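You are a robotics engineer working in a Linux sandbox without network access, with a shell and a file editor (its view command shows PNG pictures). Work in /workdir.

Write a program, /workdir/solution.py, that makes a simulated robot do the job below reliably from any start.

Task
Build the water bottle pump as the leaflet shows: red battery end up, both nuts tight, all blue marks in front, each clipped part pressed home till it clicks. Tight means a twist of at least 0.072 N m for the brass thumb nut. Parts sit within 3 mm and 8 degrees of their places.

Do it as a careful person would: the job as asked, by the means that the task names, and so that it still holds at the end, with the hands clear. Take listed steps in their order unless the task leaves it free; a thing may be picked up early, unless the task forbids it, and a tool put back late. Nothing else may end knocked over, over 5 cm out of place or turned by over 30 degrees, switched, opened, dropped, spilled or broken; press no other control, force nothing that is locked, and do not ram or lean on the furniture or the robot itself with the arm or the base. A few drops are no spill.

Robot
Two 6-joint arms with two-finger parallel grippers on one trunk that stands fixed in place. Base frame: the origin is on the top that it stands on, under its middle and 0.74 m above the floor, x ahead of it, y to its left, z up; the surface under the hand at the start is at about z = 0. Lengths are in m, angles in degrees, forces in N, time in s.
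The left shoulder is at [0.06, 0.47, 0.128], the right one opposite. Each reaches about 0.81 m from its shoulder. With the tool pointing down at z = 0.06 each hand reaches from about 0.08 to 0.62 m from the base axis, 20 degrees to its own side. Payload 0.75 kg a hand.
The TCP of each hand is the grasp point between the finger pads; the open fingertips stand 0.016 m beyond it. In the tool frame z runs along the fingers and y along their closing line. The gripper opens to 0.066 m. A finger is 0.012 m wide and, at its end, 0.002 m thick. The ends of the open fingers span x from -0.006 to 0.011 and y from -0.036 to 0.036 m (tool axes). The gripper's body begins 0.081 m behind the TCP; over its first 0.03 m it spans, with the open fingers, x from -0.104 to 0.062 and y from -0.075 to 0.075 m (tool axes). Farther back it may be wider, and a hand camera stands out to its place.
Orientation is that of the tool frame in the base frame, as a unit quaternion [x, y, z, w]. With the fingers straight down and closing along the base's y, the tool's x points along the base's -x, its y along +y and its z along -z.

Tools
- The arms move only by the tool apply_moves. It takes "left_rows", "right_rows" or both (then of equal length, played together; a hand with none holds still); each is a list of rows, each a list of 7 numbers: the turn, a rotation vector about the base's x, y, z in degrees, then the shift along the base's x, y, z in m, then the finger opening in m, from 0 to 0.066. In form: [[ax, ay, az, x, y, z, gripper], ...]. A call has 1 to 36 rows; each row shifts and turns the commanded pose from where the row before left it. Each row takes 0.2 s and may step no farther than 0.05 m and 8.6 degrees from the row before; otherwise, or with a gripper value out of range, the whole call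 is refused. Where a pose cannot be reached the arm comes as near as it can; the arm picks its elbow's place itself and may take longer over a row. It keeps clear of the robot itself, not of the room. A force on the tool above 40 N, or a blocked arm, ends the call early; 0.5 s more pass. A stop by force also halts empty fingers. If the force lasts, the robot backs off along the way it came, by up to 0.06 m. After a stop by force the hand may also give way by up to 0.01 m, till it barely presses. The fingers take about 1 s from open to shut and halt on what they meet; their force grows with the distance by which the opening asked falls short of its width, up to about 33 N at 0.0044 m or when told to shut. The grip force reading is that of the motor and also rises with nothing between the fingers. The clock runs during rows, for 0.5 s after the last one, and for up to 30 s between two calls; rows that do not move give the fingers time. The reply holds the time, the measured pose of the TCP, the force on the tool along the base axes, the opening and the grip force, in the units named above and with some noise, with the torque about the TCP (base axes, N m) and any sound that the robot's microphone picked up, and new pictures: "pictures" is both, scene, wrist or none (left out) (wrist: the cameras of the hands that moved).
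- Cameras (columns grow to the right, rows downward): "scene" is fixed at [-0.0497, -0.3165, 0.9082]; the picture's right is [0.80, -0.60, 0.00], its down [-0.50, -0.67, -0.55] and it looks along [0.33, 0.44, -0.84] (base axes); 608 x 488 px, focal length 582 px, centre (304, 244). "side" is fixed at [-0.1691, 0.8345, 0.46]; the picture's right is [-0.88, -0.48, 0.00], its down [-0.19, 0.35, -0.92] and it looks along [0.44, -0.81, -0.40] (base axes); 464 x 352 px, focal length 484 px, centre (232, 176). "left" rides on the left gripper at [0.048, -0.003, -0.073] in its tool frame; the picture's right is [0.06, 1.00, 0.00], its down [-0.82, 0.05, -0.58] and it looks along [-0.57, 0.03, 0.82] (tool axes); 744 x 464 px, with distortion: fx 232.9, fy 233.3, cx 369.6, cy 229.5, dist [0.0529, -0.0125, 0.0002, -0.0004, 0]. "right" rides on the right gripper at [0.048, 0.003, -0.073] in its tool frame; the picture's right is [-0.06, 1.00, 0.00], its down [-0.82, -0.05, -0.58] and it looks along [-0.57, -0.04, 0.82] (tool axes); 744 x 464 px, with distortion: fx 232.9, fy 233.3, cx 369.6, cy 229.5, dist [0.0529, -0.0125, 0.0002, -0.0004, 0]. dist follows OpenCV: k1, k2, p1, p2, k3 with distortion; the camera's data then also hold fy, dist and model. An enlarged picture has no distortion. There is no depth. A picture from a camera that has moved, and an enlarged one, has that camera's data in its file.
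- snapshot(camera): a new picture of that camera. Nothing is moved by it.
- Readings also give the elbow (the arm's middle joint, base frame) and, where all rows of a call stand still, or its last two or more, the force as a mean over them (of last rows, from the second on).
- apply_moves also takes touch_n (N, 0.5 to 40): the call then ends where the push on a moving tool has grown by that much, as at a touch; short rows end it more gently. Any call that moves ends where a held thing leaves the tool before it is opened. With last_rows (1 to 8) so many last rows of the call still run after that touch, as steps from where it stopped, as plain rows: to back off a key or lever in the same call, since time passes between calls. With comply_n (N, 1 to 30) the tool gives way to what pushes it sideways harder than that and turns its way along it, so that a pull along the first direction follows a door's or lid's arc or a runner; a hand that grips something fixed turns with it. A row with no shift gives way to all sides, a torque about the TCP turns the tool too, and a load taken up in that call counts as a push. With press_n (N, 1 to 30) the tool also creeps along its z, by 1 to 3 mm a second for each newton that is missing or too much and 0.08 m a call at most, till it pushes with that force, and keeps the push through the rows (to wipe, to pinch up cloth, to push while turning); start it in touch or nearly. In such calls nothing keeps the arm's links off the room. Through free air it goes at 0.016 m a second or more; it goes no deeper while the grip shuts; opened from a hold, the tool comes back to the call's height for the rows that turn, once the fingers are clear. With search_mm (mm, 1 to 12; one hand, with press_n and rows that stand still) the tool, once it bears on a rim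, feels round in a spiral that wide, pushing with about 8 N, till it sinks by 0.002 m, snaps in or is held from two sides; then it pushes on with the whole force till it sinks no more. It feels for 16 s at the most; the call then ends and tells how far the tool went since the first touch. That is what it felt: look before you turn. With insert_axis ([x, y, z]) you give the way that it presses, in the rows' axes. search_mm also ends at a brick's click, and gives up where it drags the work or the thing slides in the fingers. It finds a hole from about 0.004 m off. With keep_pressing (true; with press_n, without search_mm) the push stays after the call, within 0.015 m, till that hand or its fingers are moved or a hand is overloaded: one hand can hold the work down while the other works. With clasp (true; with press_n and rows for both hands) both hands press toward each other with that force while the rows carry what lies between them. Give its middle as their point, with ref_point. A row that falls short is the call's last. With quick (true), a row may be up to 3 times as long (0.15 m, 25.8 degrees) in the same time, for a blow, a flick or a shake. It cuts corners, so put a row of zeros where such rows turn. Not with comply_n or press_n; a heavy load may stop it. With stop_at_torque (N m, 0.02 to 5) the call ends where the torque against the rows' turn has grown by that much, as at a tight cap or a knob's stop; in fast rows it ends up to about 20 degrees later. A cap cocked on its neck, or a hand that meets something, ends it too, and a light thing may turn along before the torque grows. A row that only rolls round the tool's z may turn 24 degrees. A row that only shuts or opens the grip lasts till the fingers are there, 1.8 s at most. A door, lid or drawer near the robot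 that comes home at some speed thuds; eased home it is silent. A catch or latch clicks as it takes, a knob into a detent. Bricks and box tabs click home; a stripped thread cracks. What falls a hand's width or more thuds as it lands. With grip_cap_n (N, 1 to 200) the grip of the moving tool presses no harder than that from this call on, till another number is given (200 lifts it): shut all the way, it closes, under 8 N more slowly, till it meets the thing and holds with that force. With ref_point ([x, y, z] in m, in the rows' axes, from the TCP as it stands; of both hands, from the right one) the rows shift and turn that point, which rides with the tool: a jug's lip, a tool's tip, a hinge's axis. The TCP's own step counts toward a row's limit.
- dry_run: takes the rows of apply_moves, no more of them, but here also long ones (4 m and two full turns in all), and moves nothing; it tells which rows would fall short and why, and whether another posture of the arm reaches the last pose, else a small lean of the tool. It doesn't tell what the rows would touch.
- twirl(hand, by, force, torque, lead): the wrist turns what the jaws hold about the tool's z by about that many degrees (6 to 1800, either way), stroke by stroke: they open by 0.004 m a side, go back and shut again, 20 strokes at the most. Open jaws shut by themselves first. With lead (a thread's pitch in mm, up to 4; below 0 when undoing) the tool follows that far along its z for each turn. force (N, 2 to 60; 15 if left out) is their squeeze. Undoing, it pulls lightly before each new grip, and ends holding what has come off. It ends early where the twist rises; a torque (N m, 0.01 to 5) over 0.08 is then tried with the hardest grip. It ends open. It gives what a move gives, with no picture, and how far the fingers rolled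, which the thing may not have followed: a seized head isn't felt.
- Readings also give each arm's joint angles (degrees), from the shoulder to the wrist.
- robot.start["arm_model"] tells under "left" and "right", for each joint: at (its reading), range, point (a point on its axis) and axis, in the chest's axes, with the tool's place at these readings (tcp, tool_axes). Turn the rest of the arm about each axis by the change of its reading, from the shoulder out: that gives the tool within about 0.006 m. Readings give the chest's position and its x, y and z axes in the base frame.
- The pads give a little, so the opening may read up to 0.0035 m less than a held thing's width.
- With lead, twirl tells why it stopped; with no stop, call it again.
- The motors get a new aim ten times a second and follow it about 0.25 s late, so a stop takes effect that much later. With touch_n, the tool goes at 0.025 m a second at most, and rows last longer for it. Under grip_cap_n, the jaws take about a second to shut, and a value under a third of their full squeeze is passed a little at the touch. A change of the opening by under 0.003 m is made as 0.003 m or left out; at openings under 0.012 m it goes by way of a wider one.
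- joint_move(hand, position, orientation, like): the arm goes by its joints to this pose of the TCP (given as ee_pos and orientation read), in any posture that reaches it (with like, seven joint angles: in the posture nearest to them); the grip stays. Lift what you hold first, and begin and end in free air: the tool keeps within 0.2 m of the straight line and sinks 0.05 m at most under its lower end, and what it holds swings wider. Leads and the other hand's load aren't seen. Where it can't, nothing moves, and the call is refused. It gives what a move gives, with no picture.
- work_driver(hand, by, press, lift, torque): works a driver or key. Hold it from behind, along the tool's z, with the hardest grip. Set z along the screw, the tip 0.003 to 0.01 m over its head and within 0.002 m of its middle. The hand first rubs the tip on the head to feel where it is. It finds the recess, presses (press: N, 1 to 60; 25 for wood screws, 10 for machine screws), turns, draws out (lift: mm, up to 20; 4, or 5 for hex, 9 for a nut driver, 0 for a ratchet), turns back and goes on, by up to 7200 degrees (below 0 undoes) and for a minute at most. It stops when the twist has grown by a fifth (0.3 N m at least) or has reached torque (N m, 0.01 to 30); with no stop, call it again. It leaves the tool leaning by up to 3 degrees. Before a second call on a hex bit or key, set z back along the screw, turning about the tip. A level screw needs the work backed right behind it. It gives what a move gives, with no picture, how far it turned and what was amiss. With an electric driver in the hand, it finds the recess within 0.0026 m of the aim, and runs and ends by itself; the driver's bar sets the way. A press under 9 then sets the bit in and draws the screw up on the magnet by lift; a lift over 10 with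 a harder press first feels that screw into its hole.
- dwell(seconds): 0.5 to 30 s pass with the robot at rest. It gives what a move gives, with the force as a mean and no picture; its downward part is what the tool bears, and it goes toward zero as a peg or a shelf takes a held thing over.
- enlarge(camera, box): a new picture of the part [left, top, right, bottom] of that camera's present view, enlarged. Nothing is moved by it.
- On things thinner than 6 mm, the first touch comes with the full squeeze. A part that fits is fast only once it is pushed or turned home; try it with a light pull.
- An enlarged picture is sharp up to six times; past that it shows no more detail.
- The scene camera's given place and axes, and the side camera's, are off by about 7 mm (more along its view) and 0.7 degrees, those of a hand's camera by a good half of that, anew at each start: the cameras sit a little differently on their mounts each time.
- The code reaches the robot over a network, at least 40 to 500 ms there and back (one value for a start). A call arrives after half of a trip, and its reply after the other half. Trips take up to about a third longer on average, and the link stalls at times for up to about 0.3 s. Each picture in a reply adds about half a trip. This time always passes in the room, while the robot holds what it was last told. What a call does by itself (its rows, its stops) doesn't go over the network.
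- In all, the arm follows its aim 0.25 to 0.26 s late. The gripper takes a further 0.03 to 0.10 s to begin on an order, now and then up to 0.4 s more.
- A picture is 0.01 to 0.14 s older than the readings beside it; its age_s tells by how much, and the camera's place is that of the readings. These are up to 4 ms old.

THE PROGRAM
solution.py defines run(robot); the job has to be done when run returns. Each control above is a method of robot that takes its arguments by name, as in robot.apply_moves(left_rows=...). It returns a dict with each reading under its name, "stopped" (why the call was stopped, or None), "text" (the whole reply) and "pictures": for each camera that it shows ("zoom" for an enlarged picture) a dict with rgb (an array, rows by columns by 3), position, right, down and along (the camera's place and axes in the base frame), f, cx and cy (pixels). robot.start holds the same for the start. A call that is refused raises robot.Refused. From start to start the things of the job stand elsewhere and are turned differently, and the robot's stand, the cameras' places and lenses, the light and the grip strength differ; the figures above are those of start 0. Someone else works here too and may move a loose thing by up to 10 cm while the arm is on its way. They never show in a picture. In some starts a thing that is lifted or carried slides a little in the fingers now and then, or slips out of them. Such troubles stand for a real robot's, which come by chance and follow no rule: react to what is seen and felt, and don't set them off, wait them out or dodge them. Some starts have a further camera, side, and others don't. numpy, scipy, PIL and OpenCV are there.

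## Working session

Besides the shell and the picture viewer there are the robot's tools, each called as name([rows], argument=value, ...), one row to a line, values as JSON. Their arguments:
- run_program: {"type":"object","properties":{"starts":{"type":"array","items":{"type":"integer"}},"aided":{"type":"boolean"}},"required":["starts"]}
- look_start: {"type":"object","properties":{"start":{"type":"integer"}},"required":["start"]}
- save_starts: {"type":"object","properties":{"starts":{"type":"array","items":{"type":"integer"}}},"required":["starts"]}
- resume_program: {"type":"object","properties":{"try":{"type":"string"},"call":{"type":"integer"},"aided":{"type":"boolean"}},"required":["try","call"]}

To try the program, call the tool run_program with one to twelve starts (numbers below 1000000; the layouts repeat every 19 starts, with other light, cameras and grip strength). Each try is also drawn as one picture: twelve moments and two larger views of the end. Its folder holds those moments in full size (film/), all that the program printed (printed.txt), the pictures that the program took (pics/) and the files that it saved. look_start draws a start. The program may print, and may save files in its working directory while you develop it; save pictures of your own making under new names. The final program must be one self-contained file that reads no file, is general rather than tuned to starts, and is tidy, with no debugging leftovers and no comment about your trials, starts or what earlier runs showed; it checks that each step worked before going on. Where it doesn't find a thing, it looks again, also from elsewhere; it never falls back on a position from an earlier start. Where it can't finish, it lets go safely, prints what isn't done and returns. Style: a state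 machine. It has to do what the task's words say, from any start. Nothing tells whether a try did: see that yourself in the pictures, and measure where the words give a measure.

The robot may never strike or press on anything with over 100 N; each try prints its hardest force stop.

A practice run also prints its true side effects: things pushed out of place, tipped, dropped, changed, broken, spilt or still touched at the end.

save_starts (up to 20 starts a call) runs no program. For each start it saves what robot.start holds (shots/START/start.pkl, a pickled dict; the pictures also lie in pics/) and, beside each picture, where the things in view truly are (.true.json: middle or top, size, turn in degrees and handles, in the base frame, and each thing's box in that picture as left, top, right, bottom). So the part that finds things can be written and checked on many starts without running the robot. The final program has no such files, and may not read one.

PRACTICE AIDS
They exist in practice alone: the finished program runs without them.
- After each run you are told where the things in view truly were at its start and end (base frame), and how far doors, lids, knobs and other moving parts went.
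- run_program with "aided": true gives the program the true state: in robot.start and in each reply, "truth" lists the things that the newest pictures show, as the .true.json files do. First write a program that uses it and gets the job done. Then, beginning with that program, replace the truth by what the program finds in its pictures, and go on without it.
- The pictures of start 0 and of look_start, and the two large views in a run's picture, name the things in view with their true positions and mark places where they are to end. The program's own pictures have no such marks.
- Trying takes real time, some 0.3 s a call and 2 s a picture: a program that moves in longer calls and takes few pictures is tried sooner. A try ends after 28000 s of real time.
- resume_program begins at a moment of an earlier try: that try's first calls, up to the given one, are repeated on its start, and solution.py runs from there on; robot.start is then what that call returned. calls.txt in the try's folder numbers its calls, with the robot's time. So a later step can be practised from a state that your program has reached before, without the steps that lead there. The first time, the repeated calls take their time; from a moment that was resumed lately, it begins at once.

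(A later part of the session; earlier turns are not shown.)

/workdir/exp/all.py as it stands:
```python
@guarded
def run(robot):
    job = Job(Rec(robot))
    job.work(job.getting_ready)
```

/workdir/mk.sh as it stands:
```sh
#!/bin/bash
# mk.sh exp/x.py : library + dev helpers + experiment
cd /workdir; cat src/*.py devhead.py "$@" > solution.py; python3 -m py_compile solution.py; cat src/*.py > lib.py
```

```bash
cd /workdir && cat src/b_shapes.py src/d_vision.py
```

```text
# ---------------------------------------------------------------------------
# Shapes: they give the edges to look for and the distances to keep
# ---------------------------------------------------------------------------

CORE = -999.0


def spaced(length, step):
    """Fractions that divide a length into pieces of about one step."""
    count = max(1, round(length / step))
    return (np.arange(count) + 0.5) / count


class Solid:
    """A profile of (radius, height) corners in mm, swept round a rectangle of half sizes `half`.

    The profile runs anticlockwise; the radius CORE fills the middle.  `paint` names the colour of
    all faces, or of each face in turn."""

    def __init__(self, profile, paint, half=(0, 0), at=(0, 0, 0), step=1.0, rims=True):
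        self.corners = np.array([complex(*corner) for corner in profile]) * MM
        self.half, self.step = np.array(half) * MM, step * MM
        self.at = at if np.shape(at) == (4, 4) else pose(None, np.array(at) * MM)
        self.back = inv(self.at)
        sides = np.roll(self.corners, -1) - self.corners
        self.lengths = np.abs(sides)
        self.ways = sides / self.lengths
        self.normals = -1j * self.ways
        self.real = self.corners.real > 0.5 * CORE * MM
        self.paint = np.resize(paint.split(), len(profile))
        extent = self.half + self.corners.real.max()
        self.box = apply(self.at, list(itertools.product(
            (-extent[0], extent[0]), (-extent[1], extent[1]), (self.corners.imag.min(), self.corners.imag.max()))))
        self.hubs = self.half * np.array([[1, 1], [-1, 1], [-1, -1], [1, -1]])
        self.rims = np.concatenate([self.rim(i) for i in np.flatnonzero(self.real)], axis=1)
        if not rims:
            self.rims = self.rims[:, :0]

    def loop(self, corner, step):
        """Points round the solid at one place of the profile, with their level outward directions."""
        feet, outward = [], []
        for k in range(4):
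            if corner.real > 0:
                turns = (k + spaced(corner.real * np.pi / 2, step)) * np.pi / 2
                feet.append(np.tile(self.hubs[k], (len(turns), 1)))
                outward.append(turns)
            side = self.hubs[(k + 1) % 4] - self.hubs[k]
            if norm(side) > 0:
                inset = max(0.0, -corner.real)
                along = inset + spaced(norm(side) - 2 * inset, step) * (norm(side) - 2 * inset)
                feet.append(self.hubs[k] + np.outer(along, unit(side)))
                outward.append(np.full(len(along), (k + 1) * np.pi / 2))
        feet, turns = np.vstack(feet), np.concatenate(outward)
        outward = np.column_stack([np.cos(turns), np.sin(turns), 0 * turns])
        return np.column_stack([feet, np.full(len(feet), corner.imag)]) + corner.real * outward, outward

    def rim(self, i):
        """Points, tangents and the two faces' normals along the edge at corner i."""
        points, outward = self.loop(self.corners[i], self.step)
        faces = [n.real * outward + n.imag * EZ for n in (self.normals[i - 1], self.normals[i])]
        return np.array([points, np.cross(EZ, outward), *faces])

    def outline(self, eye):
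        """The same along the lines where a curved face turns away from the eye."""
        lines = []
        for i in np.flatnonzero(self.real & np.roll(self.real, -1) & (self.normals.real > 0.2)):
            if self.lengths[i] < 0.9 * self.step:
                continue
            start, n = self.corners[i], self.normals[i]
            along = start + spaced(self.lengths[i], self.step) * self.lengths[i] * self.ways[i]
            for k, hub in enumerate(self.hubs):
                if start.real == 0:
                    pairs = [(k * np.pi / 2, (k + 1) * np.pi / 2)]
                else:
                    sight = complex(*(eye[:2] - hub))
                    cosine = (start.real - n.imag * (eye[2] - start.imag) / n.real) / (abs(sight) + 1e-9)
                    turns = np.angle(sight) + np.array([-1, 1]) * np.arccos(np.clip(cosine, -1, 1))
                    pairs = [(t, t) for t in turns if abs(cosine) < 1 and int(t // (np.pi / 2)) % 4 == k]
                for pair in pairs:
                    out = [np.array([np.cos(t), np.sin(t), 0]) for t in pair]
                    points = np.r_[hub, 0] + np.outer(along.real, out[0]) + np.outer(along.imag, EZ)
                    rest = [self.ways[i].real * out[0] + self.ways[i].imag * EZ]
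                    rest += [n.real * o + n.imag * EZ for o in out]
                    lines.append(np.array([points, *(np.broadcast_to(v, points.shape) for v in rest)]))
        return lines

    def edges(self, eye):
        """Points, tangents and outward directions of the edges that face the eye."""
        eye = apply(self.back, eye)
        points, tangents, first, second = np.concatenate([self.rims, *self.outline(eye)], axis=1)
        sight = unit(eye - points)
        facing = np.maximum((sight * first).sum(1), (sight * second).sum(1)) > -1e-6
        R = self.at[:3, :3]
        return np.array([apply(self.at, points), tangents @ R.T, unit(first + second) @ R.T])[:, facing]

    def skin(self, step):
        """Points spread over the faces, with their normals and paints."""
        inner = -self.half.min()
        for i in np.flatnonzero(self.real | np.roll(self.real, -1)):
            start, end = (complex(max(c.real, inner), c.imag) for c in np.roll(self.corners, -i)[:2])
            if abs(end - start) > 1.4 * MM:
                for t in spaced(abs(end - start), step):
                    points, outward = self.loop(start + t * (end - start), step)
                    normals = self.normals[i].real * outward + self.normals[i].imag * EZ
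                    yield apply(self.at, points), normals @ self.at[:3, :3].T, np.full(len(points), self.paint[i])

    def distance(self, points):
        points = apply(self.back, points)
        x, y = np.abs(points[:, 0]) - self.half[0], np.abs(points[:, 1]) - self.half[1]
        radius = np.hypot(np.maximum(x, 0), np.maximum(y, 0)) + np.minimum(np.maximum(x, y), 0)
        local = ((radius + 1j * points[:, 2])[:, None] - self.corners) * self.ways.conj()
        gaps = np.abs(local - np.clip(local.real, 0, self.lengths))
        nearest = np.arange(len(points)), gaps.argmin(1)
        return np.where(local.imag[nearest] > 1e-9, -1, 1) * gaps[nearest]


def block(size, at, paint, step=1.0):
    """A box of `size` whose underside has its middle at `at`, in mm."""
    return Solid([(CORE, 0), (0, 0), (0, size[2]), (CORE, size[2])], paint, (size[0] / 2, size[1] / 2), at, step)


def filled(profile, paint, **options):
    return Solid([(CORE, profile[0][1]), *profile, (CORE, profile[-1][1])], paint, **options)


def tube(inner, outer, bottom, top, paint, **options):
    return Solid([(inner, bottom), (outer, bottom), (outer, top), (inner, top)], paint, **options)


def bar(start, end, radius, paint):
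    start, end = np.array(start, float), np.array(end, float)
    at = pose(swing(EZ, unit(end - start)), start * MM)
    return filled([(radius, 0), (radius, norm(end - start))], paint, at=at, step=1.2, rims=False)


class Volume:
    """Something within the bounds of some corners that can tell its `distance` from points."""

    def __init__(self, corners):
        self.low, self.high = corners.min(0), corners.max(0)
        self.middle, self.radius = (self.low + self.high) / 2, norm(self.high - self.low) / 2

    def hides(self, points, eye):
        """Which points cannot be seen from the eye because of it."""
        rays = unit(eye - points) + 1e-12
        crossings = np.array([self.low - points, self.high - points]) / rays
        travelled = np.maximum(crossings.min(0).max(1), 0.0) + 0.1 * MM
        end = np.minimum(crossings.max(0).min(1), norm(eye - points))
        hidden = np.zeros(len(points), bool)
        live = np.flatnonzero(travelled < end)
        for k in range(24):
            if len(live) == 0:
                break
            gaps = self.distance(points[live] + travelled[live, None] * rays[live])
            hidden[live] = gaps < 0
            travelled[live] += gaps + (0.4 + 0.12 * k) * MM
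            live = live[(gaps >= 0) & (travelled[live] < end[live])]
        return hidden


class Shape(Volume):
    def __init__(self, *solids):
        super().__init__(np.vstack([solid.box for solid in solids]))
        self.solids = solids
        skin = [patch for solid in solids for patch in solid.skin(max(2.5 * MM, self.radius / 14))]
        self.points, self.normals, self.paints = (np.concatenate(column) for column in zip(*skin))
        self.hull = np.vstack([self.points, *(apply(solid.at, solid.rims[0, ::3]) for solid in solids)])

    def edges(self, eye):
        return np.concatenate([solid.edges(eye) for solid in self.solids], axis=1)

    def distance(self, points, far=0.02):
        """Signed distance; beyond `far` it is only a lower bound."""
        gaps = norm(np.maximum(np.maximum(self.low - points, points - self.high), 0))
        near = gaps < far
        if near.any():
            gaps[near] = np.min([solid.distance(points[near]) for solid in self.solids], axis=0)
        return gaps


@dataclass(eq=False)
class Body:
    shape: Volume
    T: np.ndarray

    @property
    def middle(self):
        return apply(self.T, self.shape.middle)

    def distance(self, points, far=0.02):
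        return self.shape.distance((points - self.T[:3, 3]) @ self.T[:3, :3], far)

    def hides(self, points, eye):
        back = inv(self.T)
        return self.shape.hides(apply(back, points), apply(back, eye))


def lofted(*slices):
    """The corners of level rectangles, each given as (z, x from, x to, y from, y to) in mm."""
    return np.array([(x, y, z) for z, *ends in slices for x in ends[:2] for y in ends[2:]]) * MM


class Hulls(Volume):
    """The union of the convex hulls of sets of corners."""

    def __init__(self, *corner_sets):
        super().__init__(np.vstack(corner_sets))
        hulls = [ConvexHull(corners) for corners in corner_sets]
        planes = [np.unique(hull.equations.round(5), axis=0) for hull in hulls]
        self.planes, self.firsts = np.vstack(planes), np.cumsum([0, *map(len, planes[:-1])])
        sides = [hull.points[np.delete(face, k)] for hull in hulls for i, face in enumerate(hull.simplices)
                 for k, j in enumerate(hull.neighbors[i]) if i < j and norm(hull.equations[i] - hull.equations[j]) > 1e-4]
        self.points = np.vstack([*corner_sets, *(a + np.outer(spaced(norm(b - a), 14 * MM), b - a) for a, b in sides)])

    def distance(self, points, far=None):
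        gaps = self.planes[:, :3] @ points.T + self.planes[:, 3:]
        return np.min([part.max(0) for part in np.split(gaps, self.firsts[1:])], axis=0)


# ---------------------------------------------------------------------------
# Vision: shapes are fitted to the edges in pictures
# ---------------------------------------------------------------------------

def camera_pose(picture):
    axes = np.column_stack([picture["right"], picture["down"], picture["along"]])
    return pose(Rotation.from_matrix(axes).as_matrix(), picture["position"])


def sample(image, pixels):
    """Bilinear samples at pixels given as column + i row; zero outside the image."""
    flat = np.asarray(pixels, np.complex64).ravel()
    padded = np.resize(flat, (-(-len(flat) // 256), 256))
    values = cv2.remap(image, padded.view(np.float32).reshape(-1, 256, 2), None, cv2.INTER_LINEAR)
    return values.reshape(padded.size, -1)[:len(flat)].reshape(np.shape(pixels) + image.shape[2:])


def response(field_, pixels, normals):
    """How strongly an edge field shows an edge across the given normals."""
    values, doubled = sample(field_, pixels), normals * normals
    return values[..., 0] * doubled.real + values[..., 1] * doubled.imag


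# Each paint's ranges of lightness, saturation and hue, on a log scale and compared with the board.
ANY = (-999, 999)
PAINTS = {"red": (ANY, (0.5, 2), (-8, 16)), "brass": (ANY, (0.55, 2), (38, 62)), "cream": (ANY, (0.17, 0.48), (34, 52)),
          "green": (ANY, (0.16, 2), (105, 160)), "sky": (ANY, (0.3, 2), (-178, -153)), "blue": (ANY, (0.33, 2), (-157, -128)),
          "dark": ((-9, -0.4), (-1, 0.22), ANY), "white": ((-0.5, 9), (-1, 0.19), ANY), "steel": ((-1.1, 9), (-1, 0.3), ANY),
          "gloss": ((-9, 0.1), (-1, 0.55), ANY)}


def log_colour(rgb):
    return np.log(rgb + np.float32(8))


def likeness(colours, paint):
    """How well log colours match a paint, from 0 to 1."""
    red, green, blue = np.moveaxis(colours, -1, 0)
    chroma = red - (green + blue) / 2 + 0.866j * (green - blue)
    result = 1.0
    for value, (low, high), ease in zip((colours.mean(-1), np.abs(chroma), np.angle(chroma, True)), PAINTS[paint], (0.3, 0.08, 5)):
        result = result * np.clip(0.5 + np.minimum(value - low, high - value) / ease, 0, 1)
    return result


class View:
    """A picture without distortion, the pose T of its camera and its field of colour edges.

    Pixels are complex numbers.  The field holds each edge's strength at twice its angle."""

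    def __init__(self, picture, T, masks=(), grey=0.0):
        self.rgb, self.T, self.f, self.grey = picture["rgb"], T, picture["f"], grey
        self.centre = complex(picture["cx"], picture["cy"]) - (0.5 + 0.5j)
        self.clear = np.ones(self.rgb.shape[:2], np.float32)
        self.clear[:3], self.clear[-3:], self.clear[:, :3], self.clear[:, -3:] = 0, 0, 0, 0
        for corners in masks:
            cv2.fillConvexPoly(self.clear, self.outline(corners), 0)
        tones = cv2.GaussianBlur(np.sqrt(self.rgb.astype(np.float32) + 12), (0, 0), 0.9)
        gx, gy = cv2.Scharr(tones, -1, 1, 0, scale=1 / 32), cv2.Scharr(tones, -1, 0, 1, scale=1 / 32)
        total = np.ones((1, 3), np.float32)
        self.field = cv2.merge([cv2.transform(gx * gx - gy * gy, total), cv2.transform(2 * gx * gy, total)])
        strength = cv2.magnitude(self.field[..., 0], self.field[..., 1])
        self.noise = 8 * np.median(strength[::5, ::5]) + 0.004
        self.levels = {0: self.field * (self.clear / (strength + 2 * self.noise))[..., None]}

    @property
    def eye(self):
        return self.T[:3, 3]

    def blurred(self, sigma):
        sigma = round(sigma)
        if sigma not in self.levels:
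            self.levels[sigma] = cv2.GaussianBlur(self.levels[0], (0, 0), sigma) * np.float32(np.hypot(1, sigma / 2))
        return self.levels[sigma]

    def local(self, points):
        return (points - self.eye) @ self.T[:3, :3]

    def project(self, points):
        local = self.local(points)
        return self.centre + self.f * (local[..., 0] + 1j * local[..., 1]) / np.maximum(local[..., 2], 0.004)

    def ray(self, pixel):
        offset = (pixel - self.centre) / self.f
        return self.T[:3, :3] @ unit(np.array([offset.real, offset.imag, 1]))

    def centrality(self, pixel):
        """1 well inside the picture, less toward its border."""
        height, width = self.clear.shape
        return min(1, 0.3 + min(pixel.real, width - pixel.real, pixel.imag, height - pixel.imag) / 120)

    def outline(self, points):
        """The convex outline of those points that lie before the camera."""
        pixels = self.project(points[self.local(points)[:, 2] > 0.004])
        pixels = np.column_stack([pixels.real, pixels.imag]) if len(pixels) else [[-99, -99]]
        return cv2.convexHull(np.clip(pixels, -3e4, 3e4).astype(np.int32))

    def colours(self, points):
        return log_colour(sample(self.rgb, self.project(points))) - self.grey

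    def scale(self, points):
        """Pixels per metre at the points."""
        return self.f / np.maximum(self.local(points)[..., 2], 0.004)

    def trace(self, points, tangents):
        """Pixels of edge points and the unit normals of the edges in the picture."""
        pixels = self.project(points)
        along = self.project(points + 0.1 * MM * tangents) - pixels
        return pixels, 1j * along / (np.abs(along) + 1e-12)

    def shows(self, points):
        return sample(self.clear, self.project(points)) > 0.99

    def nearest_edges(self, pixels, normals, spread):
        """For each point the offset along its normal of the likeliest edge, and that edge's clarity."""
        reach = int(2.5 * np.max(spread)) + 2
        offsets = np.arange(-reach, reach + 1.0)
        line = pixels[:, None] + offsets * normals[:, None]
        strength = np.sqrt(np.maximum(response(self.field, line, normals[:, None]), 0))
        left, middle, right = strength[:, :-2], strength[:, 1:-1], strength[:, 2:]
        clarity = (middle >= left) * (middle > right) * middle ** 2 / (middle ** 2 + self.noise)
        merit = clarity * middle ** 0.25 * np.exp(-0.5 * (offsets[1:-1] / spread[:, None]) ** 2)
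        best = np.arange(len(pixels)), merit.argmax(1)
        curve = np.maximum(2 * middle[best] - left[best] - right[best], 1e-9)
        return offsets[1:-1][best[1]] + np.clip(0.5 * (right[best] - left[best]) / curve, -1, 1), clarity[best]


def unhidden(view, points, outward, bodies):
    keep = np.ones(len(points), bool)
    for body in bodies:
        keep[keep] = ~body.hides((points + 0.25 * MM * outward)[keep], view.eye)
    return keep


def visible_edges(view, bodies, others=(), most=500, border=60):
    """Points and tangents of the bodies' edges that the view should show."""
    found = []
    for body in bodies:
        points, tangents, outward = body.shape.edges(apply(inv(body.T), view.eye))
        found.append([apply(body.T, points), tangents @ body.T[:3, :3].T, outward @ body.T[:3, :3].T])
    edges = np.concatenate(found, axis=1)
    pixels, (height, width) = view.project(edges[0]), view.clear.shape
    inside = (np.abs(pixels.real - width / 2) < width / 2 + border) & (np.abs(pixels.imag - height / 2) < height / 2 + border)
    across = norm(np.cross(edges[1], unit(edges[0] - view.eye)))
    edges = edges[:, inside & (across > np.arange(len(across)) * 0.618 % 1)]
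    if edges.shape[1] > 2 * most:
        edges = edges[:, np.linspace(0, edges.shape[1] - 1, 2 * most).astype(int)]
    return edges[:2, unhidden(view, edges[0], edges[2], [*bodies, *others])]


def paint_match(views, body, others=()):
    """How well the faces that the views should show have their paints; small patches count for more."""
    points, normals = apply(body.T, body.shape.points), body.shape.normals @ body.T[:3, :3].T
    matches = {}
    for view in views:
        facing = np.flatnonzero(((unit(view.eye - points) * normals).sum(1) > 0.25) & view.shows(points))
        for paint in set(body.shape.paints[facing]):
            chosen = facing[body.shape.paints[facing] == paint]
            chosen = chosen[::1 + len(chosen) // 80]
            chosen = chosen[unhidden(view, points[chosen], normals[chosen], [body, *others])]
            if len(chosen):
                matches.setdefault(paint, []).extend(likeness(view.colours(points[chosen]), paint))
    weights = [np.sqrt(len(values)) for values in matches.values()]
    return np.dot(weights, [np.mean(values) for values in matches.values()]) / max(sum(weights), 1)


def spread_of(turns, shifts, axes=np.eye(3), lever=np.zeros(3)):
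    """Covariance of a twist from deviations (degrees, mm) along `axes`, turning about a point at -lever."""
    basis = np.zeros((6, 6))
    basis[:3, :3] = axes * turns * DEG
    basis[3:, 3:] = axes * shifts * MM
    basis[3:, :3] = np.cross(basis[:3, :3].T, lever).T
    return basis @ basis.T


@dataclass
class Fit:
    T: np.ndarray
    score: float
    count: int
    spread: np.ndarray
    views: int = 1


def refine(sights, start, prior, spread, widths=(1.5, 1.2, 0.8, 0.5, 0.3, 0.2)):
    """Robust least squares for the pose of edges; sights are (view, points, tangents) in the edges' frame."""
    T, stiffness = start, inv(spread)
    result, slack = Fit(T, 0.0, 0, spread), (0.1 if len(sights) == 1 else 0.25) * MM
    for width in widths:
        H, g = stiffness.copy(), stiffness @ twist_between(T, prior)
        agreement, shares = [], []
        for view, points, tangents in sights:
            if len(points) == 0:
                continue
            points, tangents = apply(T, points), tangents @ T[:3, :3].T
            shown = view.shows(points)
            if not shown.any():
                continue
            points = points[shown]
            pixels, normals = view.trace(points, tangents[shown])
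            scale = view.scale(points)
            search = np.clip(max(width * MM, slack) * scale, 0.8 + 1.5 * width, 14)
            offsets, clarity = view.nearest_edges(pixels, normals, search)
            radial = -((pixels - view.centre) * normals.conj()).real / view.f
            pull = scale[:, None] * np.column_stack([normals.real, normals.imag, radial]) @ view.T[:3, :3].T
            J = np.hstack([np.cross(points - T[:3, 3], pull), pull])
            weights = clarity / (1 + (offsets / search) ** 2) ** 2 / (1 + (0.25 * MM * scale) ** 2)
            H += J.T @ (weights[:, None] * J)
            g += J.T @ (weights * offsets)
            agreement.append(clarity * np.exp(-0.5 * offsets ** 2 / (0.6 + (slack * scale) ** 2)))
            bins = (np.angle(normals ** 2) // (np.pi / 6)).astype(int) % 12
            shares.append(np.bincount(bins)[bins] ** -0.5)
            shares[-1] /= shares[-1].mean()
        if not agreement:
            return Fit(T, 0.0, 0, spread)
        T = nudged(T, np.linalg.solve(H, g))
        agreement = np.concatenate(agreement) * np.concatenate(shares)
        result = Fit(T, agreement.sum() / (len(agreement) + 8), len(agreement), inv(H), len(shares))
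    return result


def best_shifts(view, points, tangents, reach):
    """Scores and shifts across the line of sight, up to `reach`, that lay edges well onto the picture."""
    thin = max(1, len(points) // 130)
    points, tangents = points[::thin], tangents[::thin]
    pixels, normals = view.trace(points, tangents)
    scale = np.median(view.scale(points))
    pitch = max(1.5, reach * scale / 14)
    steps = np.arange(-14, 15) * pitch
    steps = steps[np.abs(steps) <= reach * scale + pitch]
    grid = steps + 1j * steps[:, None]
    scores = response(view.blurred(0.6 * pitch), pixels + grid[..., None], normals).mean(-1).astype(np.float32)
    peaks = (scores == cv2.dilate(scores, np.ones((3, 3)))) & (scores > 0.6 * scores.max())
    return [(score, view.T[:3, :2] @ [move.real, move.imag] / scale) for score, move in zip(scores[peaks], grid[peaks])]


def scattered(spread, count):
    """Twists drawn from a covariance, the first of them zero."""
    draws = np.random.default_rng(count).normal(size=(count, 6))
    draws[0] = 0
    return draws @ np.linalg.cholesky(spread).T


def fit_bodies(views, bodies, frame, spread, reach, others=(), tries=3, guesses=1):
    """Fit the pose of a frame that carries the bodies; they may lie `reach` off in the first view."""
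    def sights_at(T):
        moved, back = [Body(body.shape, T @ inv(frame) @ body.T) for body in bodies], inv(T)
        edges = [visible_edges(view, moved, others) for view in views]
        return [(view, apply(back, e[0]), e[1] @ T[:3, :3]) for view, e in zip(views, edges)]

    sights = sights_at(frame)
    view, points, tangents = sights[0]
    starts = []
    if reach > 0 and len(points) > 8:
        middle = points.mean(0)
        ray = unit(apply(frame, middle) - view.eye)
        for twist in scattered(spread, guesses):
            T = nudged(frame, twist)
            aside = apply(frame, middle) - apply(T, middle)
            T = shift(*(aside - ray * (aside @ ray))) @ T
            starts += [(score, shift(*move) @ T)
                       for score, move in best_shifts(view, apply(T, points), tangents @ T[:3, :3].T, reach)]
    starts = [T for _, T in sorted(starts, key=lambda start: -start[0])[:tries]] or [frame]
    best = max((refine(sights, T, frame, spread) for T in starts), key=lambda fit: fit.score)
    return refine(sights_at(best.T), best.T, frame, spread, widths=(0.6, 0.3, 0.2, 0.15, 0.15))


def board_guesses(view):
    """Fits of the board to a picture that shows the table, the best first."""
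    rim = BOARD.solids[0].rim(2)[:2, ::3]
    points, tangents = apply(BOARD.solids[0].at, rim[0]), rim[1]
    places = np.stack(np.meshgrid(np.arange(0.15, 0.56, 0.01), np.arange(-0.3, 0.31, 0.01), BOARD_TOP), -1)
    edges, peaks = view.blurred(5 * MM * view.scale(places.mean((0, 1, 2)))), []
    for yaw in range(-30, 31, 2):
        T = turn(EZ, yaw)
        scores = response(edges, *view.trace(apply(T, points) + places, apply(T, tangents))).mean(-1).astype(np.float32)
        tops = scores == cv2.dilate(scores, np.ones((5, 5)))
        peaks += [(score, shift(*place[0]) @ T) for score, place in zip(scores[tops], places[tops])]
    fits = [fit_bodies([view], [Body(shape, T) for shape in (BOARD, BASE, *HOLDERS)], T, spread_of([0.7, 0.7, 2], 15),
                       0.015, tries=4, guesses=20)
            for _, T in sorted(peaks, key=lambda peak: -peak[0])[:4]]
    return sorted(fits, key=lambda fit: -fit.score)
```

```bash
cd /workdir && cat > final.py <<'EOF'
import ast,glob,sys
s=''.join(open(f).read() for f in sorted(glob.glob('/workdir/src/*.py')))
def dev(n): return isinstance(n,ast.Expr) and isinstance(n.value,ast.Call) and getattr(n.value.func,'id','') in ('trace','keep')
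drop=set()
for n in ast.walk(ast.parse(s)):
    if dev(n) or isinstance(n,ast.If) and not n.orelse and all(map(dev,n.body)): drop|=set(range(n.lineno,n.end_lineno+1))
out=''.join(l for i,l in enumerate(s.splitlines(True),1) if i not in drop)
ast.parse(out); open('/workdir/final_solution.py','w').write(out)
# unused names
t=ast.parse(out); import collections,builtins
names=collections.Counter(n.id for n in ast.walk(t) if isinstance(n,ast.Name) and isinstance(n.ctx,ast.Load))
attrs=collections.Counter(n.attr for n in ast.walk(t) if isinstance(n,ast.Attribute) and isinstance(n.ctx,ast.Load))
defs={n.name for n in ast.walk(t) if isinstance(n,(ast.FunctionDef,ast.ClassDef))}|{n.id for n in ast.walk(t) if isinstance(n,ast.Name) and isinstance(n.ctx,ast.Store)}|{n.attr for n in ast.walk(t) if isinstance(n,ast.Attribute) and isinstance(n.ctx,ast.Store)}|{n.arg for n in ast.walk(t) if isinstance(n,ast.arg)}|{a.asname or a.name for n in ast.walk(t) if isinstance(n,(ast.Import,ast.ImportFrom)) for a in n.names}
print('unused:',sorted(d for d in defs if not names[d] and not attrs[d]))
print('undefined:',sorted(n for n in names if n not in defs and not hasattr(builtins,n)))
for f in ast.walk(t):
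    if isinstance(f,ast.FunctionDef):
        st={n.id for n in ast.walk(f) if isinstance(n,ast.Name) and isinstance(n.ctx,ast.Store)}|{a.arg for a in f.args.args}
        ld={n.id for n in ast.walk(f) if isinstance(n,ast.Name) and isinstance(n.ctx,ast.Load)}
        if st-ld-{'_','self'}: print('local unused',f.name,st-ld-{'_','self'})
L=out.splitlines(); print(len(L),'lines;',sum(len(l)>120 for l in L),'over 120; longest',max(map(len,L)))
EOF
python3 final.py; cp -r src src_ctx12a; ./mk.sh exp/all.py; df -h /workdir | tail -1; du -sh runs
```

```text
unused: ['_', 'from_reading', 'run', 'wrap']
undefined: []
local unused distance {'far'}
local unused cost {'R'}
2316 lines; 45 over 120; longest 139
/dev/vda        252G   16G   66G  20% /
14G	runs
```

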